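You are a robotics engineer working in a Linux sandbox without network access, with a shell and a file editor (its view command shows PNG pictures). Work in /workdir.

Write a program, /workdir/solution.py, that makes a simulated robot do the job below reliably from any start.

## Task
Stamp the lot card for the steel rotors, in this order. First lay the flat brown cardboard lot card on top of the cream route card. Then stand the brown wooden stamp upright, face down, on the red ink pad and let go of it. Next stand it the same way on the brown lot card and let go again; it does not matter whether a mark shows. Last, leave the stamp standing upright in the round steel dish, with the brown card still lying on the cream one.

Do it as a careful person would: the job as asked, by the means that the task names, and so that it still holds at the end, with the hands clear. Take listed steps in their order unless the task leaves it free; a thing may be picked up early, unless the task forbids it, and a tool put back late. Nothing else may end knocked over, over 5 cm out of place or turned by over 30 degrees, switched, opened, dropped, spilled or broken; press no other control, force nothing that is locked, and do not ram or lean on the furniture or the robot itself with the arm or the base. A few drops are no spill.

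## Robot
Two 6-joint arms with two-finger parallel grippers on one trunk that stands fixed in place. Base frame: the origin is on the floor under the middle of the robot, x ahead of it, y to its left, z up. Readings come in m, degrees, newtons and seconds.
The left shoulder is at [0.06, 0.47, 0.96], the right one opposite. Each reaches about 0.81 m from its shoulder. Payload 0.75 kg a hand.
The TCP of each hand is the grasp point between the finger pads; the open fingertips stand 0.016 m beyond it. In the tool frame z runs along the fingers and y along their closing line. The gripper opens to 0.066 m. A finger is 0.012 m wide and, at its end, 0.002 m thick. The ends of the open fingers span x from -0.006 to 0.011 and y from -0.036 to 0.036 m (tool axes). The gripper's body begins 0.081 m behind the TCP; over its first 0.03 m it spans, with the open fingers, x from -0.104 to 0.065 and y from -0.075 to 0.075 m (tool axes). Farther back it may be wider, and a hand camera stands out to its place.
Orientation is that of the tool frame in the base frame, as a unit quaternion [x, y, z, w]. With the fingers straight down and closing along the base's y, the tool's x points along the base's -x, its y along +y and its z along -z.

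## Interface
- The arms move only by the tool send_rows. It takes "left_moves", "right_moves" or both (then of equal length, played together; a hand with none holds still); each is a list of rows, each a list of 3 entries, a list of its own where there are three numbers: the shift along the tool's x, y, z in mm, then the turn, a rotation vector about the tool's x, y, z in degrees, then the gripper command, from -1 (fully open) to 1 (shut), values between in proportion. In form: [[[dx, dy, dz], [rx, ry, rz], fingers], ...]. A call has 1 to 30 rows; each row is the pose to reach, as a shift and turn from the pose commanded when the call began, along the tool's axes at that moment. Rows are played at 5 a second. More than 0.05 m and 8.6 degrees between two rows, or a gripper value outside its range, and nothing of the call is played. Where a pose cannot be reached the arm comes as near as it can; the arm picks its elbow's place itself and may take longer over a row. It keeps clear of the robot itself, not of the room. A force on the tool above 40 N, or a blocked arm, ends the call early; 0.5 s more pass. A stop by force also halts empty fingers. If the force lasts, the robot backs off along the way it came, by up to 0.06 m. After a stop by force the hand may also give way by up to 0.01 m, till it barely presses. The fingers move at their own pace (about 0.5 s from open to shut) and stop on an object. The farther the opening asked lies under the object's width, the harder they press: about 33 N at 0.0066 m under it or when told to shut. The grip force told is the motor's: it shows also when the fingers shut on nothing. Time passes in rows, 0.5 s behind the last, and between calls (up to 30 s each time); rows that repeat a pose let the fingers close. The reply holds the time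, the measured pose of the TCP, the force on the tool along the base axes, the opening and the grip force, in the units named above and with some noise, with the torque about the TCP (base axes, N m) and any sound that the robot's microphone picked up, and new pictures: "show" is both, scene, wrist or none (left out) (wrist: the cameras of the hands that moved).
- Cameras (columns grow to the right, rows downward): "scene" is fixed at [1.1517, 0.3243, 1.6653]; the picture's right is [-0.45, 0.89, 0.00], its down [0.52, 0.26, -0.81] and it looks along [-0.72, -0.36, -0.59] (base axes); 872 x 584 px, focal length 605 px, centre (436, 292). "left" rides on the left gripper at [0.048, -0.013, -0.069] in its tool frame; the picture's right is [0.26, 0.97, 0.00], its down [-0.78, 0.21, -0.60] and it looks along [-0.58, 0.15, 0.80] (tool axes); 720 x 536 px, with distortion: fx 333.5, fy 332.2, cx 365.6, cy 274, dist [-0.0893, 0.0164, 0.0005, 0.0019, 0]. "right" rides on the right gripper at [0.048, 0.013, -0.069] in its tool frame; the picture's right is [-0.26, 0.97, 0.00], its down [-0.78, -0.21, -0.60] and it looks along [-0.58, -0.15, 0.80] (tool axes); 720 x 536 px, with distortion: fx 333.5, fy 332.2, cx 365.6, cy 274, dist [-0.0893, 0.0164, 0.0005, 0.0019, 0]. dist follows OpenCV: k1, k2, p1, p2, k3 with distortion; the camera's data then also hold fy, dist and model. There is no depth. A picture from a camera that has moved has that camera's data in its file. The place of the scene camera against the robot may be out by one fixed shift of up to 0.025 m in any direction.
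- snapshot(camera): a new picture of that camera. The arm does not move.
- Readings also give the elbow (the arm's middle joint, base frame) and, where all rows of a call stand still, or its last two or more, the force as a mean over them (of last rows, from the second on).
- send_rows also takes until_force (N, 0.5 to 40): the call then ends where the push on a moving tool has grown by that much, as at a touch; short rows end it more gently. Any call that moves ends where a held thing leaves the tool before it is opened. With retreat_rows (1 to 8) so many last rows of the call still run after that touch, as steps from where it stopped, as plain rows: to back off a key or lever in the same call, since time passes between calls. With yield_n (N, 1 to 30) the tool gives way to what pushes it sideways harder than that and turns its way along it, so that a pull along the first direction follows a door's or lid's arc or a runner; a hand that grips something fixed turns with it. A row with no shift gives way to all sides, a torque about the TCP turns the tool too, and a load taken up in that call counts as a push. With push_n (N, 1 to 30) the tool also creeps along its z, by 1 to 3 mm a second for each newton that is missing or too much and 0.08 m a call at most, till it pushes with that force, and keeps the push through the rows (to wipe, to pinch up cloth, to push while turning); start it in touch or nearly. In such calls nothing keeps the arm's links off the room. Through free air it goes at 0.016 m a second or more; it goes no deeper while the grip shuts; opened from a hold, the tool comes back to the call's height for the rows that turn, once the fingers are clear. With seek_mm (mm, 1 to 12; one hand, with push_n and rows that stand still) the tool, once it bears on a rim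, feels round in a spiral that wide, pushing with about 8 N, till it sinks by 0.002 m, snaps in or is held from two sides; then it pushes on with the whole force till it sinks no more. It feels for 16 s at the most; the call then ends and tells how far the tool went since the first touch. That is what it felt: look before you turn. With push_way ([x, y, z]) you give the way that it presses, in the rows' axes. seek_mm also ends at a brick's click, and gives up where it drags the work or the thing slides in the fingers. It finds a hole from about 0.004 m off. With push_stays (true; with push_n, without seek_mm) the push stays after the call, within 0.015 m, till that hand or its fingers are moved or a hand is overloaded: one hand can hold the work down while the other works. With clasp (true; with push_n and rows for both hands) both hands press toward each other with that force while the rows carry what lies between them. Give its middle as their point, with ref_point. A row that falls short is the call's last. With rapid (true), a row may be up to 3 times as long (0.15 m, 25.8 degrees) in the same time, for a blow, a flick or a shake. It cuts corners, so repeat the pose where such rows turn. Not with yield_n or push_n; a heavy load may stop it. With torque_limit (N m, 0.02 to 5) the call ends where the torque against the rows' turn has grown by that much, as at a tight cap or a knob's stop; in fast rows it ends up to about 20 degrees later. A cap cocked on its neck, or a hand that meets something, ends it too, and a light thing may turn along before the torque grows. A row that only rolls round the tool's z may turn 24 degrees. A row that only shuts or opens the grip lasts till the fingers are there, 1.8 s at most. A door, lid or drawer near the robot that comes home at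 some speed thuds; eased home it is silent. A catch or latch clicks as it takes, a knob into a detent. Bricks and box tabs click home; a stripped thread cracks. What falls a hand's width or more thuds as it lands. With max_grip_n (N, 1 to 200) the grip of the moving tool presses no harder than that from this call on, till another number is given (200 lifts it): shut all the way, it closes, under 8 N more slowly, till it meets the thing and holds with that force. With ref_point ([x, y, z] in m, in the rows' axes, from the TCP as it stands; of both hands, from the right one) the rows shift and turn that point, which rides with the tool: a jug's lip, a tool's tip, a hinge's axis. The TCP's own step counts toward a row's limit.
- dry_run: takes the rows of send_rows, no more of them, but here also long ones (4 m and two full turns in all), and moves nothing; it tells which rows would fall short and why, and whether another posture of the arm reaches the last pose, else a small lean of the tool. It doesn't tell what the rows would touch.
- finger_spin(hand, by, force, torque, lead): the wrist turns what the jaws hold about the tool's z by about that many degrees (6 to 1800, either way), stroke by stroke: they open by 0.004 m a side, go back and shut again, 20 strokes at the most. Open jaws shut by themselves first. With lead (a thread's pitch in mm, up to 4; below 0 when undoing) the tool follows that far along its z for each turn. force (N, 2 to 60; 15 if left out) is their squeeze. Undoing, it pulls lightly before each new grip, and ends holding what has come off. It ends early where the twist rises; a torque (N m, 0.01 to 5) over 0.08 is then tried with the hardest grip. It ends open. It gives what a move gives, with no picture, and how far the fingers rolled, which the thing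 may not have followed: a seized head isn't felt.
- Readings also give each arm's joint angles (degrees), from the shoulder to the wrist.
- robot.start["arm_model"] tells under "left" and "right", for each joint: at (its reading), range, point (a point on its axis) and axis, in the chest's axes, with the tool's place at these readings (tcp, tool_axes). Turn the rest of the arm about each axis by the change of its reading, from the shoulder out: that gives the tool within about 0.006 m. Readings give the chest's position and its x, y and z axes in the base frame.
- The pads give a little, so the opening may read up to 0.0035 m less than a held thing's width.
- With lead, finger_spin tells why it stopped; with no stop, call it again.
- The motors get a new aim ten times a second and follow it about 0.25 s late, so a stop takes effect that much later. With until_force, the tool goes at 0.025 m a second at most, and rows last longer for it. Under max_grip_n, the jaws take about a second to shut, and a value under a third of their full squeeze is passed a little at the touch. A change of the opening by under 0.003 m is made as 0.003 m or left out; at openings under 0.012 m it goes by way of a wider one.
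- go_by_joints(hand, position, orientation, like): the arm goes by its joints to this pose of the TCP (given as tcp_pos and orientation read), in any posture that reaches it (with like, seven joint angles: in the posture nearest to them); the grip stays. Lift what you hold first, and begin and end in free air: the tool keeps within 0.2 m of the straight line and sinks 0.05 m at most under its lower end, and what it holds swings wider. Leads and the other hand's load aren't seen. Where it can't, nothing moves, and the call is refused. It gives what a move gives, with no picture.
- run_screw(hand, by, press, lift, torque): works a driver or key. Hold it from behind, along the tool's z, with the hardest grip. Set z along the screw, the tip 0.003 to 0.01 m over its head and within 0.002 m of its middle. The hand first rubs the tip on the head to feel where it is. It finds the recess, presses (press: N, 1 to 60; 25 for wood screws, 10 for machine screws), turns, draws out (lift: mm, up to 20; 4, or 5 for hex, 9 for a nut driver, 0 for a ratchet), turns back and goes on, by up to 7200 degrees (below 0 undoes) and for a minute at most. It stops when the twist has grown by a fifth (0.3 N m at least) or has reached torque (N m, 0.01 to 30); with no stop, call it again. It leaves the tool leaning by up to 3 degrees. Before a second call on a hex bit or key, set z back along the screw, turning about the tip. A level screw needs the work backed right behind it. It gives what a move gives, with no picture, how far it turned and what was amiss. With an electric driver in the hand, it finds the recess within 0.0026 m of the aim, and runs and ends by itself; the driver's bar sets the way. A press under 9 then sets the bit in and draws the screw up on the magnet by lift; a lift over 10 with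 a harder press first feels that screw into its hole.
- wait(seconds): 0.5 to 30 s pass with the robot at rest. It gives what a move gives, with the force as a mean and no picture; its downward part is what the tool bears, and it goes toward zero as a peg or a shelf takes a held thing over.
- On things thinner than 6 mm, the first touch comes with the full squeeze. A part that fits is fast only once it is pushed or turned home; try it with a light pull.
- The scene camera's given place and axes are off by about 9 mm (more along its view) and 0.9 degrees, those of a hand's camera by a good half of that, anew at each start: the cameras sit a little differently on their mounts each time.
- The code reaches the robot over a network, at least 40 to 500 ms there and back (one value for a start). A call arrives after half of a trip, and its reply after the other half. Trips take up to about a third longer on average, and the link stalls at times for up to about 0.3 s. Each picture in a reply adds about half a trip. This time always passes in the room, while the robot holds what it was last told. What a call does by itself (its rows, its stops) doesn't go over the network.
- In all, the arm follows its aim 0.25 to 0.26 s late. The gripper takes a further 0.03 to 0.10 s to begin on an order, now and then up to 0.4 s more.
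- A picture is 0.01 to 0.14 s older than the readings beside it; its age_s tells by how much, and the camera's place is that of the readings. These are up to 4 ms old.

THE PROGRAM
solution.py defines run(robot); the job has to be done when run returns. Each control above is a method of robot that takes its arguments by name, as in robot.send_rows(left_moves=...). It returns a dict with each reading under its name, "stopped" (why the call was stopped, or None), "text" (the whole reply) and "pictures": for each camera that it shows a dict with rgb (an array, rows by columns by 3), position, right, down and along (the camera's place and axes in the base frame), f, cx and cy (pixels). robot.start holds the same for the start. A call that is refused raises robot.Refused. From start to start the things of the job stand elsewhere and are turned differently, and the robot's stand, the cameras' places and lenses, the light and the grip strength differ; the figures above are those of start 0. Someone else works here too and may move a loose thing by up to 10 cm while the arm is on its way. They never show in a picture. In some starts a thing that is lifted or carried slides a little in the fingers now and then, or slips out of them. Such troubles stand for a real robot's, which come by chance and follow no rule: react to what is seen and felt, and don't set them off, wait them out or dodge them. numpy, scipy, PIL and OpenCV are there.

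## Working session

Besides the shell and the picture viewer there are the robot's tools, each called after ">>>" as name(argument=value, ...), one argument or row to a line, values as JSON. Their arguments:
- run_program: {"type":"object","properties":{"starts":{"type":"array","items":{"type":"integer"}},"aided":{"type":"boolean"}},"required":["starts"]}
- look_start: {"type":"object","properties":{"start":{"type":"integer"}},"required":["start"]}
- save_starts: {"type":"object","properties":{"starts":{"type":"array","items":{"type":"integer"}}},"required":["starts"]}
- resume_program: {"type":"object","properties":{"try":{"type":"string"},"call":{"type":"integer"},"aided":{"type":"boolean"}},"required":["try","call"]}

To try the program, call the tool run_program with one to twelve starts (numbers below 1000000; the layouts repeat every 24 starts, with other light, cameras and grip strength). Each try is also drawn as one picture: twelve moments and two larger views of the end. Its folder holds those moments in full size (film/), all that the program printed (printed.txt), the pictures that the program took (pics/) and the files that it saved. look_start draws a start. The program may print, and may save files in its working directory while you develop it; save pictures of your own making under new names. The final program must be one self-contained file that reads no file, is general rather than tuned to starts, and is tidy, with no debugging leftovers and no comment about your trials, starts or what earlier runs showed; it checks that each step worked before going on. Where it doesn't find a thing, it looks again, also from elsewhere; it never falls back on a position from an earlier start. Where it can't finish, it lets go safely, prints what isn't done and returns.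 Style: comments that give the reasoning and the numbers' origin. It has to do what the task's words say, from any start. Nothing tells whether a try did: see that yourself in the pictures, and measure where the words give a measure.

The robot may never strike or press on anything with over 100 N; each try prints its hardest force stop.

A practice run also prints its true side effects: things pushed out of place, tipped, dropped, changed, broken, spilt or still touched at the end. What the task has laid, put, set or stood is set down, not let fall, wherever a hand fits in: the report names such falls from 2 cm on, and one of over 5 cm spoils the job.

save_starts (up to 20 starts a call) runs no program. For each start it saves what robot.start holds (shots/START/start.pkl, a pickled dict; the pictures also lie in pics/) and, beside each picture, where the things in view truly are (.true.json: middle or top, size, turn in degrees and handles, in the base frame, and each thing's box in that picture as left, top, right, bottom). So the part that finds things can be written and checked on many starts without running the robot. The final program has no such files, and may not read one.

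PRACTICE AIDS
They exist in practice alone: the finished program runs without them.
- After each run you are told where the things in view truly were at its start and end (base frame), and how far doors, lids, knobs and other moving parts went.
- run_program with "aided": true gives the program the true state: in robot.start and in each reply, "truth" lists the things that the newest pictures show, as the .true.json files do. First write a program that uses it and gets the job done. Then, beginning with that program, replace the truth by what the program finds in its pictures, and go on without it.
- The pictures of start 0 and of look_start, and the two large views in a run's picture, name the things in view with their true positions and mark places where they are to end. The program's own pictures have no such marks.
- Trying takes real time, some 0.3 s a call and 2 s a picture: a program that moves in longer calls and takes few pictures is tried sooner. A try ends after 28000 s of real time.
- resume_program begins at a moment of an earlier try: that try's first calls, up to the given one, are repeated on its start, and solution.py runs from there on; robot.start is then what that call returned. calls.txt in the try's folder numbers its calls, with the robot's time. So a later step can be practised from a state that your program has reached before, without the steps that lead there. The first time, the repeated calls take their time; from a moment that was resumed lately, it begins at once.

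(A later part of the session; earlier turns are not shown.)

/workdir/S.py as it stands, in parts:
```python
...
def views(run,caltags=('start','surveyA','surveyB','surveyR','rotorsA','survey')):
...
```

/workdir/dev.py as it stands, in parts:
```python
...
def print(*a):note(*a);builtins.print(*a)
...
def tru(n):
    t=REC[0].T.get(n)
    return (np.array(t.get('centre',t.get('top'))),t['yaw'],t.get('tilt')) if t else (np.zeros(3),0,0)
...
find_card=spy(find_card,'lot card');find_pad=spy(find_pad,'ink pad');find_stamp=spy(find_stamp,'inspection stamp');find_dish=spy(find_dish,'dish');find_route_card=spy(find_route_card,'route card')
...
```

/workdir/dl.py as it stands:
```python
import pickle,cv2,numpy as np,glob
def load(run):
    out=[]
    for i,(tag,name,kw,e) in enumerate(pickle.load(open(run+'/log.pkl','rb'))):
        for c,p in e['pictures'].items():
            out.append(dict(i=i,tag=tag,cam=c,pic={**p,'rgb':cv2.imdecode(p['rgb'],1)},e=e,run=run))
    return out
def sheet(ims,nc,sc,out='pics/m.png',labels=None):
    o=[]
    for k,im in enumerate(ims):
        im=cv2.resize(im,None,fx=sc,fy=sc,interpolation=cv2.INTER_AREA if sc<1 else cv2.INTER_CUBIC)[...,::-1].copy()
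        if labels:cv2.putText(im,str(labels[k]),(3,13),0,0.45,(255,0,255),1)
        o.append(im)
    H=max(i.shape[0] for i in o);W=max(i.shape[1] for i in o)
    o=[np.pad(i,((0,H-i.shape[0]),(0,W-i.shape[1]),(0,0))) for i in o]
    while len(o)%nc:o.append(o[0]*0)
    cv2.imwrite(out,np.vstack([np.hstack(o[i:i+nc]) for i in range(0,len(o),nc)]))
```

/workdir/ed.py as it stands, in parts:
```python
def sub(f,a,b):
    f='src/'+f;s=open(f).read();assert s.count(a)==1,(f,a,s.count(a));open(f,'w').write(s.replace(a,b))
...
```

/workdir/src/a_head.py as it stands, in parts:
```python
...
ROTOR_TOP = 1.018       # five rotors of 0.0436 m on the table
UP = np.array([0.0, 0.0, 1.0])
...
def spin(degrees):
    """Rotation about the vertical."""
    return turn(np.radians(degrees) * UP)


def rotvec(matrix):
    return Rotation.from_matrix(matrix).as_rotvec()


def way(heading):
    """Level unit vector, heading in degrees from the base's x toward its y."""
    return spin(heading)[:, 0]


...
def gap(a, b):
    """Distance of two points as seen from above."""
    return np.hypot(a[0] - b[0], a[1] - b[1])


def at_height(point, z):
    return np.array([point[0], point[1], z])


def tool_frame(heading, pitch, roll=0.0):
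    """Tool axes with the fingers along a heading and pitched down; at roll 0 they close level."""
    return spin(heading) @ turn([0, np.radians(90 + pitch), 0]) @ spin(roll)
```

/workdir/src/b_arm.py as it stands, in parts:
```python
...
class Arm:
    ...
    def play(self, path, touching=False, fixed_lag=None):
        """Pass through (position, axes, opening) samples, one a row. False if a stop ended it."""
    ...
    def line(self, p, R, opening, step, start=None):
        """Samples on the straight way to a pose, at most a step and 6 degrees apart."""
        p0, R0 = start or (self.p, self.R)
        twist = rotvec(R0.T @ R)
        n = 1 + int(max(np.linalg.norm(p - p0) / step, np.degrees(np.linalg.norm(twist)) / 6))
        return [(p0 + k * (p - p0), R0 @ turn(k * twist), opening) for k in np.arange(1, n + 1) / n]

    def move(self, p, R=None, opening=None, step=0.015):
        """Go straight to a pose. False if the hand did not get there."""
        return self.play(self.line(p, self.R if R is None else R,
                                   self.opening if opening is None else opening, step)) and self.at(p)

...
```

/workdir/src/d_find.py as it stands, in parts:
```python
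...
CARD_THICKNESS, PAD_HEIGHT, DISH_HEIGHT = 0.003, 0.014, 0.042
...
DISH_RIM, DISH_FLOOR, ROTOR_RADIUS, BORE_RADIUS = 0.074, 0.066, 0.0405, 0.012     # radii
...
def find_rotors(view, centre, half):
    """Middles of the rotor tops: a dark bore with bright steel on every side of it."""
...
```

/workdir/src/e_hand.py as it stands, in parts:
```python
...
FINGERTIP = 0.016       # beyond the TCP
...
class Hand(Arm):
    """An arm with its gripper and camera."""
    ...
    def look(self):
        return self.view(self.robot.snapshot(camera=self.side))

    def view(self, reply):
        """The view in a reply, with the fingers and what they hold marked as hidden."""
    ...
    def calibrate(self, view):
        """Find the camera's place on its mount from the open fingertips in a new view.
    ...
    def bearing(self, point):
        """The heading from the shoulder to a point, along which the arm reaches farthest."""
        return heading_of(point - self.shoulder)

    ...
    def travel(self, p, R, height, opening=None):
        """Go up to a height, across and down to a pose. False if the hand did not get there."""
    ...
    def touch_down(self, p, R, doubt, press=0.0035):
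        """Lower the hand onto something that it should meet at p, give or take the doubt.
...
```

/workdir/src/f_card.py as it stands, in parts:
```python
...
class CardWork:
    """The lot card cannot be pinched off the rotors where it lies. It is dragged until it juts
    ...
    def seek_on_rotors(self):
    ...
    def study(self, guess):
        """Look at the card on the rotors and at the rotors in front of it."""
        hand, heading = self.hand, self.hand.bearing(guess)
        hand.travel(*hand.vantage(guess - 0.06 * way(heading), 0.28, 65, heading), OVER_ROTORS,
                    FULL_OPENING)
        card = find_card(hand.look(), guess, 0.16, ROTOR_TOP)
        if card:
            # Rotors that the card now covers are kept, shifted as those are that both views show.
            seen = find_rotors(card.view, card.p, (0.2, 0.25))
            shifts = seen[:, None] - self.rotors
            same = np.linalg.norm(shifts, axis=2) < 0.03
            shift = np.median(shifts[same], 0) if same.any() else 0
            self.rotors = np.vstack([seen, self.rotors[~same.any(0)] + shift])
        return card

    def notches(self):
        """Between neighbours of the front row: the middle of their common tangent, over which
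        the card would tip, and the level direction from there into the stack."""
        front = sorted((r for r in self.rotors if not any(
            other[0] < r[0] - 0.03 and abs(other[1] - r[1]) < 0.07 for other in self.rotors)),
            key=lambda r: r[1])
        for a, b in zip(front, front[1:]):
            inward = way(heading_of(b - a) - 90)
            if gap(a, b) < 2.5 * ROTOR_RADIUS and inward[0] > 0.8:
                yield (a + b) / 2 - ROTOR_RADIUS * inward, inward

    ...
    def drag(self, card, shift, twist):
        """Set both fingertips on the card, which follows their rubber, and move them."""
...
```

```bash
cd /workdir && cat src/g_stamp.py src/h_run.py dev.py mk.sh ed.py
```

```text
# ---------------------------------------------------------------------------------- the stamp

# Poses (position, heading, pitch) from which the left hand's camera sweeps the table.
TABLE_SWEEP = [((0.27, 0.11, 1.17), 0, 90), ((0.34, 0.06, 1.08), 0, 85), ((0.34, 0.24, 1.12), 0, 85),
               ((0.42, 0.10, 1.10), -20, 70), ((0.30, -0.03, 1.08), -30, 70)]
CARRY = TABLE + DISH_HEIGHT + KNOB_HEIGHT + 0.027   # TCP height at which the stamp clears the dish
# Where the stamp is stood: the height of the surface and the thing's outline.
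STANDS = {"pad": (TABLE + PAD_HEIGHT, PAD_OUTLINE),
          "card": (TABLE + CARD_THICKNESS, CARD_OUTLINE),
          "dish": (TABLE + 0.014, ring(DISH_FLOOR, 0)[:, :2])}


class StampWork:
    """The stamp is taken by its knob and set down at the same pitch, so that it stays upright."""

    def __init__(self, hand):
        self.hand = hand
        self.known = {}         # name: Found, as last seen

    def level_at(self, point):
        """The height of what lies under a point."""
        return max((level for name, (level, outline) in STANDS.items()
                    if name in self.known and depth_in(outline, self.known[name], point) > 0), default=TABLE)

    def find(self, name, view, centre, half, yaw=None, **errors):
        if name == "stamp":
            return find_stamp(view, centre, half, self.level_at(centre), **errors)
        if name == "card":
            return find_card(view, centre, half, TABLE, yaw, **errors)
        if name == "pad":
            return find_pad(view, centre, half, yaw, **errors)
        return find_dish(view, centre, half, **errors)

    def sweep(self, names):
        """Look over the table from above, from two poses at least, till the things are found."""
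        hand, seen = self.hand, {}
        for count, pose in enumerate(TABLE_SWEEP):
            view = hand.survey(*pose)
            for name in names:
                # From so far a fit cannot tell the hand's tilt.
                found = self.find(name, view, np.array([0.42, 0.07]), (0.24, 0.42), tilt_error=1)
                if found and (name not in seen or found.score > seen[name].score):
                    seen[name] = found
            if count and all(name in seen and seen[name].score > 0.7 for name in names):
                break
        self.known.update(seen)

    def locate(self, name):
        """A close look at a thing; if it is not where it was, it is sought first."""
        hand = self.hand
        for attempt in range(4):
            if name in self.known:
                guess = self.known.pop(name).p
                heading = hand.bearing(guess) / 2
                hand.travel(*hand.vantage(guess, 0.27 if name == "dish" else 0.24, 85 - 5 * attempt,
                                          heading), CARRY + 0.04, FULL_OPENING)
                found = self.find(name, hand.look(), guess, 0.14)
                if found:
                    self.known[name] = found
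                    if gap(found.p, guess) < 0.06:
                        return found
                    continue
            self.sweep([name])
        raise Trouble("the %s was not found" % name)

    def room(self, p, R):
        """Height of the gripper over what may lie under it. Beyond the dish and beyond the cards
        stand boxes of up to 0.12 m, behind the latter the rotors; the robot's own plate
        reaches to x = 0.20 m and is 0.10 m over the table."""
        x, y, z = (GRIPPER @ R.T + p).T
        dish, card = self.known["dish"].p, self.known["card"].p
        beyond_cards = y < card[1] - 0.13
        return np.min(z - np.select(
            [beyond_cards & (x > card[0] + 0.09), beyond_cards | (y > dish[1] + 0.08) | (x < 0.215),
             np.abs(np.hypot(x - dish[0], y - dish[1]) - DISH_RIM) < 0.02],
            [ROTOR_TOP, TABLE + 0.12, TABLE + DISH_HEIGHT], TABLE + PAD_HEIGHT))

    def best_heading(self, knob, pitch):
        """(cost, tool axes) for holding the knob at a place with this pitch."""
        hand, best = self.hand, (np.inf, None)
        bearing = hand.bearing(knob)
        for turned in (0, 10, 20, 30, 45, 60, 75, -10, -20):
            R = tool_frame(bearing + turned, pitch)
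            spare = 0.015 * way(bearing)    # for what a closer look may still correct
            if all(hand.reaches(p, R) for p in (knob + spare, at_height(knob, CARRY) + spare,
                                                knob - 0.10 * R[:, 2])):
                cost = 0.05 * abs(turned) + 2000 * max(0.015 - self.room(knob, R), 0)
                best = min(best, (cost, R), key=lambda choice: choice[0])
        return best

    def plan(self, start, goal):
        """Tool axes for taking the knob at one place and leaving it at another: as steep as the
        arm reaches both, and clear of the things around."""
        plans = []
        for pitch in range(85, 29, -5):
            (cost, take), (more, leave) = (self.best_heading(p, pitch) for p in (start, goal))
            plans.append((cost + more - 0.3 * pitch, take, leave))
        cost, take, leave = min(plans, key=lambda plan: plan[0])
        if cost == np.inf:
            raise Trouble("the stamp or its place is out of reach")
        return take, leave

    def knob_over(self, name):
        """Where the knob is when the stamp stands on a thing. A little nearer to the arm, a far
        card is reached with a steeper hand, and the camera's stalk stays outside the dish."""
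        p = self.known[name].p
        nearer = {"pad": 0, "card": np.clip(gap(p, self.hand.shoulder) - 0.66, 0, 0.025), "dish": 0.01}[name]
        return at_height(p - nearer * way(self.hand.bearing(p)), STANDS[name][0] + KNOB_HEIGHT)

    def take(self, stamp, R):
        """Close in along the fingers, aiming anew at each stop, and grip the knob."""
        hand, knob = self.hand, stamp.p + KNOB_HEIGHT * UP
        hand.travel(knob - 0.10 * R[:, 2], R, CARRY + 0.03, FULL_OPENING)
        for back, within in ((0.045, 0.05), (0.0, 0.025), (0.0, 0.02)):
            stamp = self.find("stamp", hand.look(), knob, within)
            if stamp is None:
                break
            self.known["stamp"] = stamp
            knob = stamp.p + (KNOB_HEIGHT - stamp.view.rise) * UP
            if np.linalg.norm(knob - hand.p) > 0.003 and not hand.move(knob - back * R[:, 2], R, step=0.008):
                break
        else:
            hand.set_fingers(0.0, rows=10)
            if self.holding():
                hand.held = [(part - KNOB_HEIGHT * UP) @ hand.R for part in STAMP_HULL]
                return True
            hand.set_fingers(FULL_OPENING, rows=5)
        hand.move(knob - 0.10 * R[:, 2], R)
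        return False

    def holding(self):
        return self.hand.width > KNOB_RADIUS

    def lookout(self, view, name, R):
        """The nearest pose with these tool axes from which the thing shows past the stamp."""
        hand, found, goal = self.hand, self.known[name], self.knob_over(name)
        outline = STANDS[name][1]
        points = np.c_[outline, np.zeros(len(outline))] @ spin(found.yaw).T + found.p
        points = ((points[:, None] + points) / 2).reshape(-1, 3)
        ahead, left = way(heading_of(R[:, 2])), way(heading_of(R[:, 2]) + 90)

        def worth(p):
            shown = view.shows((points - p) @ R @ hand.R.T + hand.p).mean()
            return min(shown, 0.75) - 2 * np.linalg.norm(p - goal)

        spots = [at_height(goal - back * ahead + side * left, CARRY + up)
                 for back in np.arange(-0.03, 0.19, 0.03) for side in np.arange(-0.12, 0.13, 0.03)
                 for up in (0, 0.03, 0.06)]
        return max((p for p in spots if hand.reaches(p, R) and self.room(p, R) > 0.02),
                   key=worth, default=at_height(goal, CARRY))

    def sight(self, name, R):
        """With the stamp in the hand, make sure that a thing is where it was, or see where it is
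        now. Half hidden, a thing can be mistaken, so a new place has to be seen twice."""
        hand, view = self.hand, self.hand.look()
        for _ in range(4):
            before = self.known[name]
            if not hand.travel(self.lookout(view, name, R), R, CARRY):
                return False
            view = hand.look()
            fits = [self.find(name, view, before.p, 0.04, before.yaw), self.find(name, view, before.p, 0.14)]
            found = max(filter(None, fits), key=lambda f: f.score, default=None)
            if found is None:
                continue
            if gap(found.p, before.p) < 0.035:
                self.known[name] = found._replace(p=(found.p + before.p) / 2)
                return True
            self.known[name] = found
        return False

    def carry(self, name, R):
        """Bring the held stamp over a thing and set it down; failing that, back where it stood."""
        hand = self.hand
        back = hand.p, hand.R
        hand.move(at_height(hand.p, CARRY), step=0.008)
        places = [(self.knob_over(name), R)] if self.holding() and self.sight(name, R) else []
        for knob, R in 2 * places + 2 * [back]:
            if not self.holding() or (hand.travel(knob + 0.035 * UP, R, CARRY)
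                                      and hand.touch_down(knob, R, 0.017, press=0.0065)):
                break
        self.known["stamp"] = self.known["stamp"]._replace(p=at_height(hand.p, self.level_at(hand.p)))
        self.let_go()

    def let_go(self):
        hand = self.hand
        hand.set_fingers(FULL_OPENING, rows=8)
        hand.held = []
        hand.move(hand.p - 0.04 * hand.R[:, 2], step=0.008)
        hand.move(hand.p - 0.04 * hand.R[:, 2] + 0.03 * UP)

    def stands_on(self, name):
        """Whether one picture shows the stamp upright and well inside a thing's outline."""
        stamp = self.locate("stamp")
        before = self.known[name]
        view = stamp.view.without(placed(STAMP_HULL, stamp.p, 0))
        thing = self.find(name, view, before.p, 0.05, before.yaw, tilt_error=1, height_error=0.003)
        margin = thing and depth_in(STANDS[name][1], thing, stamp.p)
        return bool(thing) and margin > 0.016

    def stand_on(self, name):
        if not self.known:
            self.sweep(["pad", "dish", "card", "stamp"])
        for _ in range(5):
            self.locate(name)
            stamp = self.locate("stamp")
            take, leave = self.plan(stamp.p + KNOB_HEIGHT * UP, self.knob_over(name))
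            if self.take(stamp, take):
                self.carry(name, leave)
                if self.stands_on(name):
                    return
        raise Trouble("the stamp would not stand on the " + name)


# ---------------------------------------------------------------------------------- the job

def run(robot):
    right, left = Hand(robot, "right"), Hand(robot, "left")
    for hand in (right, left):
        hand.calibrate(hand.view(robot.start))
    cards, stamp = CardWork(right), StampWork(left)
    steps = [("the lot card laid on the route card", right, cards.cover_route_card),
             ("the stamp stood on the ink pad", left, lambda: stamp.stand_on("pad")),
             ("the stamp stood on the lot card", left, lambda: stamp.stand_on("card")),
             ("the stamp left in the dish", left, lambda: stamp.stand_on("dish")),
             ("the lot card still on the route card", right, cards.cover_route_card)]
    working = left
    for number, (_, hand, step) in enumerate(steps):
        try:
            if hand is not working:
                working.park()
            working = hand
            step()
        except (Trouble, robot.Refused) as why:
            print("Stopped: %s. Not done: %s." % (why, "; ".join(what for what, _, _ in steps[number:])))
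            break
    else:
        print("The job is done.")
    working.park()


import pickle,builtins
np.set_printoptions(precision=4,suppress=True,linewidth=160)
HANDS={};LINES=[]
def note(*a):LINES.append(' '.join(str(x) for x in a))
def print(*a):note(*a);builtins.print(*a)
class Rec:
    """development wrapper: logs replies"""
    def __init__(s,r):
        s.r=r;s.start=r.start;s.Refused=r.Refused;s.log=[];s.last=dict(r.start);s.T={};s.tag='start';s.n=0;s.note(r.start,'start',{})
    def note(s,r,name,kw):
        import sys
        s.last={**s.last,**r}
        if 'pictures' not in r:s.last['pictures']={}
        for t in r.get('truth',[]) or []:
            k=t['name']+(str(np.round(t['centre'],2)) if 'rotor' in t['name'] else '');o=s.T.get(k);s.T[k]=t
            if o and k in('route card','ink pad','dish','lot card','inspection stamp'):
                a,b=(np.array(u.get('centre',u.get('top'))) for u in(o,t))
                if np.linalg.norm(a-b)>0.004:note('  SHIFT',s.n,k,a,b,t['yaw'],t.get('tilt'))
        e=dict(s.last);e['pictures']={c:{**p,'rgb':cv2.imencode('.png',p['rgb'])[1]} for c,p in (r.get('pictures') or {}).items()}
        f=sys._getframe();st=[]
        while f:
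            if f.f_code.co_filename==Rec.note.__code__.co_filename and f.f_code.co_name not in('note','<lambda>','run','play','look','w','<genexpr>','stand_on','cover_route_card','take_from_rotors'):st.append(f.f_code.co_name)
            f=f.f_back
        s.tag='/'.join(st[::-1][-3:]) if name!='start' else 'start'
        if name=='snapshot' and kw['camera'] in HANDS:e['mount']=HANDS[kw['camera']].mount;e['held']=HANDS[kw['camera']].held
        if r.get('stopped'):print('  STOP',s.n,s.tag,r['stopped'])
        e['T']=dict(s.T);s.log.append((s.tag,name,kw,e));s.n+=1;return r
    def __getattr__(s,name):
        return lambda **kw:s.note(getattr(s.r,name)(**kw),name,kw)
    def save(s):pickle.dump(s.log,open('log.pkl','wb'));open('notes.txt','w').write('\n'.join(LINES)+'\n')
REC=[None]
_hi=Hand.__init__
def _init(s,robot,side):_hi(s,robot,side);HANDS[side]=s
Hand.__init__=_init
def tru(n):
    t=REC[0].T.get(n)
    return (np.array(t.get('centre',t.get('top'))),t['yaw'],t.get('tilt')) if t else (np.zeros(3),0,0)
def spy(fn,n):
    def w(view,*a,**k):
        f=fn(view,*a,**k);P,yaw,tilt=tru(n);r=REC[0]
        note(' #%d %s %s'%(r.n-1,r.tag,n[:5]),'none' if f is None else '%.2f err(%.0f %.0f) dyaw %.0f lean(%.1f %.1f) rise %.0f'%(f.score,*(1000*(f.p-P)[:2]),wrap(f.yaw-yaw,180),*np.degrees(rotvec(f.view.lean)[:2]),1000*f.view.rise),'true',P,yaw,tilt)
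        return f
    return w
find_card=spy(find_card,'lot card');find_pad=spy(find_pad,'ink pad');find_stamp=spy(find_stamp,'inspection stamp');find_dish=spy(find_dish,'dish');find_route_card=spy(find_route_card,'route card')
def spym(cls,name):
    fn=getattr(cls,name)
    def w(s,*a,**k):
        o=fn(s,*a,**k);h=s if isinstance(s,Hand) else s.hand
        if name=='touch_down':note(' #%d touch'%(REC[0].n-1),o,'off',((h.p-a[0])*1000).round(),'z %.4f'%h.p[2])
        elif name=='set_fingers':note(' #%d fingers'%(REC[0].n-1),a[0],h.width)
        else:note(' #%d %s'%(REC[0].n-1,name),o)
        return o
    setattr(cls,name,w)
spym(Hand,'touch_down');spym(Hand,'set_fingers');spym(CardWork,'plan_drag');spym(CardWork,'pinch')
_plan=StampWork.plan
def _pl(s,a,b):
    o=_plan(s,a,b);note(' plan',[(round(heading_of(R[:,2])),round(np.degrees(np.arcsin(-R[2,2]))),round(1000*s.room(p,R))) for R,p in zip(o,(a,b))]);return o
StampWork.plan=_pl
_at=Arm.at
def _a(s,p):
    if np.linalg.norm(s.p-p)>0.008:note('  SHORT',REC[0].n-1,REC[0].tag,((s.p-p)*1000).round())
    return _at(s,p)
Arm.at=_a
_di=depth_in
def depth_in(*a):
    import sys
    o=_di(*a)
    if sys._getframe(1).f_code.co_name=='stands_on':print('margin %.0f'%(1000*o))
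    return o
_run=run
def run(robot):
    robot=REC[0]=Rec(robot)
    try:(globals().get('test') or _run)(robot)
    finally:robot.save()
#!/bin/bash
cat src/*.py dev.py "$@" > solution.py
def sub(f,a,b):
    f='src/'+f;s=open(f).read();assert s.count(a)==1,(f,a,s.count(a));open(f,'w').write(s.replace(a,b))
def between(f,a,b,new):
    f='src/'+f;s=open(f).read();i=s.index(a);j=s.index(b,i+1) if b else len(s);open(f,'w').write(s[:i]+new+s[j:])
```

View /workdir/start0/pics/000_scene.png

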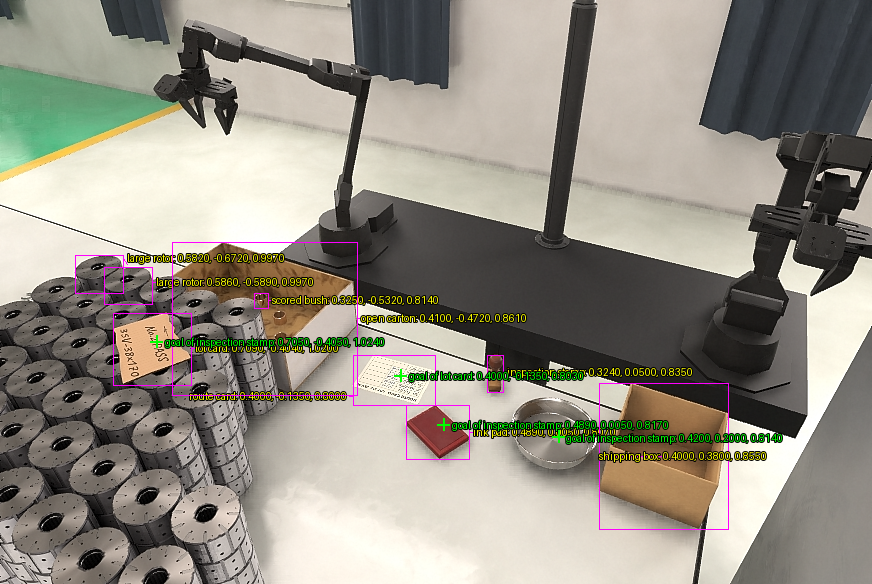

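```bash
cd /workdir && ls runs runs/021_start1022 && cat S.py sh.py chk.py && cat runs/021_start1022/notes.txt | cut -c1-170 | head -80
```

```text
runs:
003_start0
004_start0
004_start1
005_start0
006_start0
007_start1
008_start1
009_start1
010_start1
011_start0
011_start14
012_start14
012_start2
013_start0
013_start1
013_start16
013_start19
013_start23
013_start39
013_start5
013_start9
014_start0
015_start0
016_start0
016_start1
016_start19
017_start0
018_start0
018_start14
019_start10
019_start3
019_start4
019_start6
019_start7
019_start8
020_start11
020_start12
020_start13
020_start15
020_start17
020_start18
020_start20
020_start8
021_start1021
021_start1022
021_start2001
021_start3002
021_start40005
021_start50009
021_start600014
021_start700016
021_start81019
021_start92023

runs/021_start1022:
calls.txt
film
film.png
log.pkl
notes.txt
pics
printed.txt
solution.py
import glob
for f in sorted(glob.glob('/workdir/src/*.py')):exec(compile(open(f).read(),f,'exec'))
from dl import *
np.set_printoptions(precision=4,suppress=True,linewidth=170)
def epose(e,h):return np.array(e[h+'_tcp_pos']),Rotation.from_quat(e[h+'_orientation']).as_matrix()
class FR:
    start=pickle.load(open('/workdir/shots/0/start.pkl','rb'))
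def views(run,caltags=('start','surveyA','surveyB','surveyR','rotorsA','survey')):
    D=load(run);eyes={h:Hand(FR,h) for h in('left','right')}
    for d in D:
        if d['cam']=='scene':d['v']=View(d['pic'],np.array(d['pic']['position']));continue
        y=eyes[d['cam']];y.read(d['e']);r={'pictures':{d['cam']:d['pic']}}
        if 'mount' in d['e']:y.mount=d['e']['mount'];y.held=d['e']['held']
        elif d['tag'] in caltags:y.calibrate(y.view(r))
        d['v']=y.view(r);d['mount']=y.mount;d['R']=y.R;d['p']=y.p
    return D
def tpos(d,n):
    t=d['e']['T'][n];return np.array(t.get('centre',t.get('top'))),t['yaw']
def over(v,pts=None,hid=True):
    im=v.rgb.copy()
    if hid:im[v.hidden&~grow(v.hidden,-2)]=(0,255,255)
    if pts is not None:
        for u in v.pixels(pts):cv2.circle(im,tuple(u.round().astype(int)),1,(0,255,0),-1)
    return im
from S import *
import sys
# sh.py run scale ncols idx...
r=glob.glob('runs/'+sys.argv[1]+'*')[0];ims=[];lab=[];idx=[int(a) for a in sys.argv[4:]]
for d in views(r):
    if d['i'] in idx or not idx:ims.append(over(d['v']));lab.append('%d %s'%(d['i'],d['tag']))
sheet(ims,int(sys.argv[3]),float(sys.argv[2]),labels=lab)
from S import *
import sys,re
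# one line a run: anomalies from the truth log
for r in sorted(sum((glob.glob('runs/'+a+'*') for a in sys.argv[1:]),[])):
    L=pickle.load(open(r+'/log.pkl','rb'));N=open(r+'/notes.txt').read().split('\n');o=[]
    for l in N:
        if 'SHORT' in l and max(abs(float(x)) for x in re.findall(r'-?\d+\.',l))>11:o.append(l.strip())
        if 'SHIFT' in l and ('pad' in l or 'dish' in l or 'route' in l):o.append(l.strip()[:75])
        if ' none' in l and 'covered route' not in l and 'sweep' not in l:o.append(l.strip()[:40])
    # in-hand drift, fall at release
    g=None;drift=[];fall=[];rot={};rm=0
    for i,(tag,name,kw,e) in enumerate(L):
        for t in e.get('truth') or []:
            if t['name']=='large rotor':
                c=np.array(t['centre']);k=min(rot,key=lambda k:np.linalg.norm(np.array(k)-c),default=None)
                if k is None or np.linalg.norm(np.array(k)-c)>0.03:rot[tuple(c)]=0
                elif np.linalg.norm(np.array(k)-c)>rm+0.001:rm=np.linalg.norm(np.array(k)-c);rw=(i,tag)
        if name!='send_rows':continue
        h='left' if 'left_moves' in kw else 'right';n='inspection stamp' if h=='left' else 'lot card'
        if n not in e['T']:continue
        p,R=epose(e,h);t=e['T'][n];w=e[h+'_gripper_width'];loc=(np.array(t['centre'])-p)@R
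        if 'set_fingers' in tag and w<0.03:g=loc;m=0
        elif 'set_fingers' in tag and g is not None:
            drift.append(round(1000*m));g=None
            if h=='left':fall.append(round(1000*(L[i-1][3]['T'][n]['centre'][2]-t['centre'][2])))
        elif g is not None:m=max(m,np.linalg.norm(loc-g))
    print(r[5:],'drags',sum('plan_drag' in l for l in N),'pinches',sum(bool(re.search(r'\d pinch [(N]',l)) for l in N),'drift',drift,'fall',fall,'rotor %.0f'%(1000*rm),rw if rm>0.003 else '',*['\n    '+x for x in o])
 #4 seek_route_card/survey route 0.58 err(428 -206) dyaw -82 lean(0.0 0.0) rise 0 true [0. 0. 0.] 0 0
 #6 seek_on_rotors/survey lot c 0.92 err(703 -461) dyaw 57 lean(2.7 2.5) rise 0 true [0. 0. 0.] 0 0
 #8 study lot c 0.97 err(704 -456) dyaw 55 lean(4.8 1.5) rise 4 true [0. 0. 0.] 0 0
 #8 plan_drag (array([-0.1504,  0.0235,  0.    ]), 0)
 #10 drag lot c 0.98 err(707 -447) dyaw 56 lean(5.0 1.2) rise 2 true [0. 0. 0.] 0 0
 #15 touch 1.0412 off [-0. -0.  6.] z 1.0406
 #23 study lot c 0.96 err(590 -440) dyaw 50 lean(5.0 1.1) rise 3 true [0. 0. 0.] 0 0
 #23 plan_drag (array([-0.0417,  0.0039,  0.    ]), 0)
 #25 drag lot c 0.97 err(592 -433) dyaw 51 lean(5.0 1.1) rise 2 true [0. 0. 0.] 0 0
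 #30 touch 1.0436 off [1. 1. 5.] z 1.0402
 #35 study lot c 0.96 err(550 -438) dyaw 48 lean(5.1 0.8) rise 0 true [0. 0. 0.] 0 0
 #35 plan_drag (array([-0.0039, -0.1629,  0.    ]), 40)
 #37 drag lot c 0.98 err(552 -432) dyaw 50 lean(5.0 1.1) rise 2 true [0. 0. 0.] 0 0
 #42 touch 1.0423 off [0. 1. 4.] z 1.0402
 #50 study lot c 0.98 err(554 -569) dyaw 63 lean(3.8 1.4) rise 7 true [0. 0. 0.] 0 0
 #50 plan_drag (array([-0.0077, -0.0386,  0.    ]), 20)
 #52 drag lot c 0.97 err(560 -561) dyaw 65 lean(3.8 1.5) rise 4 true [0. 0. 0.] 0 0
 #56 touch 1.0412 off [ 2. -0.  8.] z 1.0410
 #63 study lot c 0.98 err(558 -603) dyaw 70 lean(3.5 0.2) rise 2 true [0. 0. 0.] 0 0
 #63 plan_drag (array([-0.0097, -0.0066,  0.    ]), 10)
 #65 drag lot c 0.94 err(563 -595) dyaw 71 lean(3.6 0.4) rise 1 true [0. 0. 0.] 0 0
 #70 touch 1.0434 off [2. 1. 4.] z 1.0409
 #75 study lot c 0.96 err(557 -610) dyaw 72 lean(3.4 0.1) rise 2 true [0. 0. 0.] 0 0
 #75 plan_drag (array([-0.0057, -0.0006,  0.    ]), 10)
 #77 drag lot c 0.95 err(562 -601) dyaw 73 lean(3.8 0.1) rise 1 true [0. 0. 0.] 0 0
 #82 touch 1.0413 off [1. 1. 5.] z 1.0412
 #87 study lot c 0.96 err(560 -612) dyaw 73 lean(3.3 0.2) rise 1 true [0. 0. 0.] 0 0
 #87 plan_drag (array([-0.0097,  0.0014,  0.    ]), 10)
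 #89 drag lot c 0.93 err(566 -603) dyaw 75 lean(3.5 0.2) rise 1 true [0. 0. 0.] 0 0
 #94 touch 1.0425 off [1. 1. 5.] z 1.0415
 #99 study lot c 0.96 err(556 -614) dyaw 76 lean(3.1 0.3) rise 2 true [0. 0. 0.] 0 0
 #99 plan_drag (array([-0.0077,  0.0034,  0.    ]), 10)
 #101 drag lot c 0.92 err(562 -605) dyaw 77 lean(3.6 -0.1) rise 1 true [0. 0. 0.] 0 0
 #107 touch 1.0416 off [1. 0. 5.] z 1.0413
 #112 study lot c 0.93 err(557 -612) dyaw 76 lean(3.1 0.2) rise 2 true [0. 0. 0.] 0 0
 #112 plan_drag (array([-0.0077,  0.0014,  0.    ]), 10)
 #114 drag lot c 0.94 err(563 -604) dyaw 77 lean(3.5 -0.1) rise 1 true [0. 0. 0.] 0 0
 #119 touch 1.0414 off [2. 3. 4.] z 1.0412
 #124 study lot c 0.96 err(555 -615) dyaw 77 lean(3.2 0.3) rise 3 true [0. 0. 0.] 0 0
 #124 plan_drag (array([-0.0057,  0.0034,  0.    ]), 10)
 #126 drag lot c 0.92 err(562 -606) dyaw 78 lean(3.4 -0.1) rise 1 true [0. 0. 0.] 0 0
 #131 touch 1.0447 off [1. 1. 5.] z 1.0410
Stopped: the lot card could not be taken from the rotors. Not done: the lot card laid on the route card; the stamp stood on the ink pad; the stamp stood on the lot card; 
```

```bash
cd /workdir && cat dl.py && cat > t8.py <<'E'
from S import *
import sys
# rotor finder: print candidates for all study views
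def cands(view, centre, half):
    return find_rotors(view,centre,half)
for r in sorted(sum((glob.glob('runs/'+a+'*') for a in sys.argv[1:]),[])):
    D=views(r)
    for d in D:
        if d['tag']!='study':continue
        n=[l for l in open(r+'/notes.txt') if l.startswith(' #%d study lot'%d['i'])]
        card=find_card(d['v'],np.array([0.64,-0.42]),(0.2,0.3),ROTOR_TOP)
        if not card:print(r,d['i'],'no card');continue
        R=find_rotors(card.view,card.p,(0.2,0.25))
        R=R[np.argsort(R[:,0])]
        print(r[5:],d['i'],(card.p[:2]*1000).round(),len(R),[(int(1000*a),int(1000*b)) for a,b,_ in R[:6]])
E
python3 t8.py 021_start1022
```

```text
import pickle,cv2,numpy as np,glob
def load(run):
    out=[]
    for i,(tag,name,kw,e) in enumerate(pickle.load(open(run+'/log.pkl','rb'))):
        for c,p in e['pictures'].items():
            out.append(dict(i=i,tag=tag,cam=c,pic={**p,'rgb':cv2.imdecode(p['rgb'],1)},e=e,run=run))
    return out
def sheet(ims,nc,sc,out='pics/m.png',labels=None):
    o=[]
    for k,im in enumerate(ims):
        im=cv2.resize(im,None,fx=sc,fy=sc,interpolation=cv2.INTER_AREA if sc<1 else cv2.INTER_CUBIC)[...,::-1].copy()
        if labels:cv2.putText(im,str(labels[k]),(3,13),0,0.45,(255,0,255),1)
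        o.append(im)
    H=max(i.shape[0] for i in o);W=max(i.shape[1] for i in o)
    o=[np.pad(i,((0,H-i.shape[0]),(0,W-i.shape[1]),(0,0))) for i in o]
    while len(o)%nc:o.append(o[0]*0)
    cv2.imwrite(out,np.vstack([np.hstack(o[i:i+nc]) for i in range(0,len(o),nc)]))
021_start1022 8 [ 704. -456.] 14 [(574, -553), (576, -387), (578, -635), (584, -471), (652, -721), (654, -395)]
021_start1022 23 [ 590. -440.] 8 [(567, -390), (569, -556), (575, -638), (663, -482), (731, -404), (735, -564)]
021_start1022 35 [ 550. -438.] 7 [(477, -438), (585, -480), (651, -402), (655, -564), (661, -484), (733, -566)]
021_start1022 50 [ 554. -569.] 8 [(568, -398), (576, -646), (650, -732), (654, -568), (658, -650), (726, -730)]
021_start1022 63 [ 558. -603.] 9 [(568, -400), (572, -728), (578, -480), (644, -406), (654, -734), (656, -570)]
021_start1022 75 [ 557. -610.] 9 [(568, -401), (572, -729), (580, -481), (646, -407), (654, -733), (656, -569)]
021_start1022 87 [ 560. -611.] 10 [(568, -401), (572, -729), (580, -483), (646, -409), (654, -733), (656, -571)]
021_start1022 99 [ 556. -614.] 10 [(566, -402), (572, -730), (578, -484), (644, -410), (654, -734), (654, -570)]
021_start1022 112 [ 557. -612.] 10 [(566, -402), (572, -730), (576, -482), (642, -408), (654, -734), (654, -570)]
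021_start1022 124 [ 555. -615.] 10 [(567, -403), (571, -731), (579, -483), (645, -409), (655, -735), (655, -571)]
```

```bash
cd /workdir && python3 sh.py 021_start1022 0.7 2 8 35 63 124
```

```text
(no output)
```

View /workdir/pics/m.png

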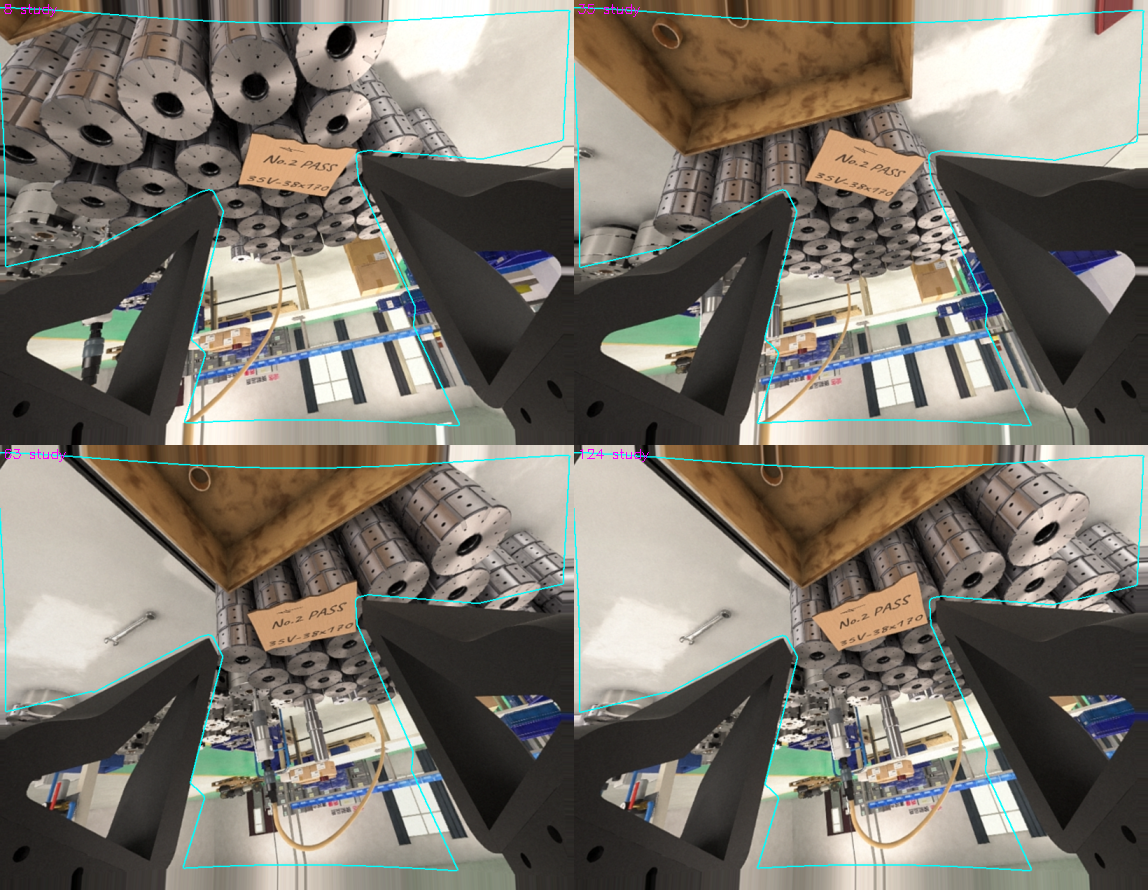

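```bash
cd /workdir && for r in runs/019* runs/02*; do echo -n "$r: "; grep -h "plan_drag" $r/notes.txt | sed 's/.*array(\[//; s/, *0\. *\])//; s/ //g' | tr '\n' ' '; echo; done; cat > t8.py <<'E'
from S import *
import sys
for r in sorted(sum((glob.glob('runs/'+a+'*') for a in sys.argv[1:]),[])):
    D=views(r);rot=np.empty((0,3));o=[]
    for d in D:
        if d['tag']!='study':continue
        card=find_card(d['v'],np.array([0.64,-0.42]),(0.2,0.3),ROTOR_TOP)
        if not card:print(r,d['i'],'no card');continue
        seen=find_rotors(card.view,card.p,(0.2,0.25))
        shifts = seen[:, None] - rot
        same = np.linalg.norm(shifts, axis=2) < 0.03
        shift = np.median(shifts[same], 0) if same.any() else 0
        rot = np.vstack([seen, rot[~same.any(0)] + shift])
        keep=(np.abs(rot[:,:1]-rot[:,0])<0.02).sum(1)>2
        fx=rot[keep][:,0].min()
        o.append('front %d n%d drop %s'%(1000*fx,(np.abs(rot[:,0]-fx)<0.03).sum(),[(int(1000*a),int(1000*b)) for a,b,_ in rot[~keep] if a<fx+0.1]))
        rot=rot[keep]
    print(r[5:],' | '.join(o))
E
python3 t8.py 019 020 021
```

```text
runs/019_start10: -0.1524,0.0295,0) -0.0364,0.0005,0) 
runs/019_start3: -0.154,0.0119,0) -0.034,0.0109,0) 
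runs/019_start4: -0.1522,0.0183,0) -0.0453,0.0098,0) 
runs/019_start6: -0.154,0.0099,0) -0.036,0.0099,0) 
runs/019_start7: -0.1524,0.0255,0) -0.0534,0.0051,0) -0.0314,-0.0029,0) 
runs/019_start8: -0.1524,0.0295,0) -0.0374,-0.0005,0) 
runs/020_start11: -0.1522,0.0212,0) -0.0402,0.0042,0) 
runs/020_start12: -0.1522,0.0163,0) -0.0362,0.0063,0) 
runs/020_start13: -0.154,0.0139,0) -0.0344,0.0113,0) 
runs/020_start15: -0.1551,0.0165,0) -0.0371,0.0055,0) 
runs/020_start17: -0.1494,-0.0591,0) -0.0324,-0.0111,0) 
runs/020_start18: -0.1531,0.0105,0) -0.0371,0.0135,0) 
runs/020_start20: -0.1522,0.0143,0) -0.0362,0.0063,0) 
runs/020_start8: -0.1524,0.0295,0) -0.0414,0.0025,0) 
runs/021_start1021: -0.154,0.0159,0) -0.0357,0.0107,0) 
runs/021_start1022: -0.1504,0.0235,0) -0.0417,0.0039,0) -0.0039,-0.1629,40) -0.0077,-0.0386,20) -0.0097,-0.0066,10) -0.0057,-0.0006,10) -0.0097,0.0014,10) -0.0077,0.0034,10) -0.0077,0.0014,10) -0.0057,0.0034,10) 
runs/021_start2001: -0.1531,0.0165,0) -0.04,0.007,0) 
runs/021_start3002: -0.1513,0.0178,0) -0.0544,0.0104,0) -0.0264,0.0044,0) 
runs/021_start40005: -0.1531,0.0145,0) -0.0411,0.0065,0) 
runs/021_start50009: -0.1504,0.0174,0) -0.0304,0.0114,0) 
runs/021_start600014: -0.1524,0.0224,0) -0.0304,0.0064,0) 
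runs/021_start700016: -0.1524,0.0275,0) -0.0354,0.0015,0) 
runs/021_start81019: -0.1522,0.0132,0) -0.0322,0.0092,0) 
runs/021_start92023: -0.1524,0.0264,0) -0.0344,-0.0006,0) 
019_start10 front 524 n4 drop [] | front 522 n4 drop [] | front 525 n4 drop [(545, -390)]
019_start3 front 517 n4 drop [(599, -285)] | front 515 n5 drop [] | front 519 n5 drop []
019_start4 front 572 n4 drop [] | front 569 n5 drop [] | front 569 n5 drop []
019_start6 front 516 n4 drop [(598, -286)] | front 512 n5 drop [] | front 513 n5 drop []
019_start7 front 523 n4 drop [] | front 513 n5 drop [] | front 510 n5 drop [] | front 516 n5 drop []
019_start8 front 525 n4 drop [] | front 522 n4 drop [] | front 524 n4 drop []
020_start11 front 523 n5 drop [] | front 512 n5 drop [] | front 514 n5 drop []
020_start12 front 521 n5 drop [] | front 516 n5 drop [] | front 517 n5 drop []
020_start13 front 519 n4 drop [] | front 513 n5 drop [] | front 515 n5 drop []
020_start15 front 518 n4 drop [] | front 514 n5 drop [] | front 516 n5 drop []
020_start17 front 575 n4 drop [] | front 566 n5 drop [] | front 565 n5 drop []
020_start18 front 518 n4 drop [(598, -287)] | front 511 n5 drop [] | front 515 n5 drop []
020_start20 front 524 n4 drop [] | front 519 n5 drop [] | front 521 n5 drop []
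020_start8 front 525 n4 drop [] | front 521 n4 drop [] | front 523 n4 drop []
021_start1021 front 519 n4 drop [] | front 515 n5 drop [] | front 514 n5 drop []
021_start1022 front 574 n4 drop [] | front 567 n4 drop [] | front 567 n4 drop [(477, -438)] | front 568 n4 drop [] | front 568 n5 drop [] | front 568 n5 drop [] | front 568 n5 drop [] | front 566 n5 drop [] | front 566 n5 drop [] | front 567 n5 drop []
021_start2001 front 521 n4 drop [] | front 518 n5 drop [] | front 516 n5 drop []
021_start3002 front 526 n4 drop [] | front 522 n5 drop [] | front 524 n5 drop [] | front 523 n5 drop []
021_start40005 front 519 n5 drop [] | front 513 n5 drop [] | front 511 n5 drop []
021_start50009 front 577 n4 drop [] | front 575 n5 drop [] | front 578 n5 drop []
021_start600014 front 575 n4 drop [] | front 574 n4 drop [] | front 573 n4 drop []
021_start700016 front 526 n4 drop [] | front 521 n4 drop [] | front 524 n4 drop []
021_start81019 front 524 n5 drop [(602, -389)] | front 522 n5 drop [] | front 521 n5 drop []
021_start92023 front 522 n4 drop [] | front 522 n4 drop [] | front 522 n4 drop []
```

```bash
cd /workdir && python3 - <<'E'
from ed import *
sub('f_card.py','''            self.rotors = np.vstack([seen, self.rotors[~same.any(0)] + shift])
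''','''            rotors = np.vstack([seen, self.rotors[~same.any(0)] + shift])
            # They stand in rows along y; a find outside any row is a shadow between the stacks.
            self.rotors = rotors[(np.abs(rotors[:, :1] - rotors[:, 0]) < 0.02).sum(1) > 2]
''')
sub('f_card.py','if gap(a, b) < 2.5 * ROTOR_RADIUS and inward[0] > 0.8:','if 1.7 < gap(a, b) / ROTOR_RADIUS < 2.5 and inward[0] > 0.8:')
E
cat > e10.py <<'E'
def test(robot):
    hand=Hand(robot,'right');hand.calibrate(hand.view(robot.start));W=CardWork(hand)
    card=W.seek_on_rotors();card=W.study(card.p)
    W.drag(card,np.array([-0.08,0,0]),0)
    for op,tw,dep,sh in ((0.04,30,0.007,0),(0.06,-30,0.007,0),(0.06,30,0.012,0),(0.06,-30,0.012,0),(0.06,30,0.007,0.03),(0.06,-30,0.007,-0.03),(0.04,30,0.012,0)):
        card=W.study(card.p);P,y0,_=tru('lot card')
        heading=hand.bearing(card.p);R=tool_frame(heading,55)
        offset=0.0*way(heading)+CARD_THICKNESS*UP-R@np.array([0.006,0,FINGERTIP])
        hand.travel(card.p + offset - 0.10 * way(heading) + 0.08 * UP, R, card.p[2] + 0.09, op)
        near = find_card(hand.look(), card.p, 0.06, card.p[2])
        p = near.p + offset - near.view.rise * UP
        hand.move(p + 0.03 * UP, R);shift=np.array([sh,0,0])
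        if hand.touch_down(p, R, 0.012):
            for k in np.arange(1,4)/3:
                depth = hand.p[2] - dep
                hand.play(hand.line(at_height(p + k * shift, depth), spin(k * tw) @ R, op,0.004, (at_height(hand.p, depth), hand.R)), touching=True)
        f=robot.last['right_ft_force']
        hand.move(hand.p + 0.04 * UP, step=0.008);hand.look()
        Q,y1,_=tru('lot card');print(op,tw,dep,sh,'moved',(Q-P)*1000,'turned',y1-y0,'lean',np.degrees(rotvec(near.view.lean)),f)
E
./mk.sh e10.py
```

```text
(no output)
```

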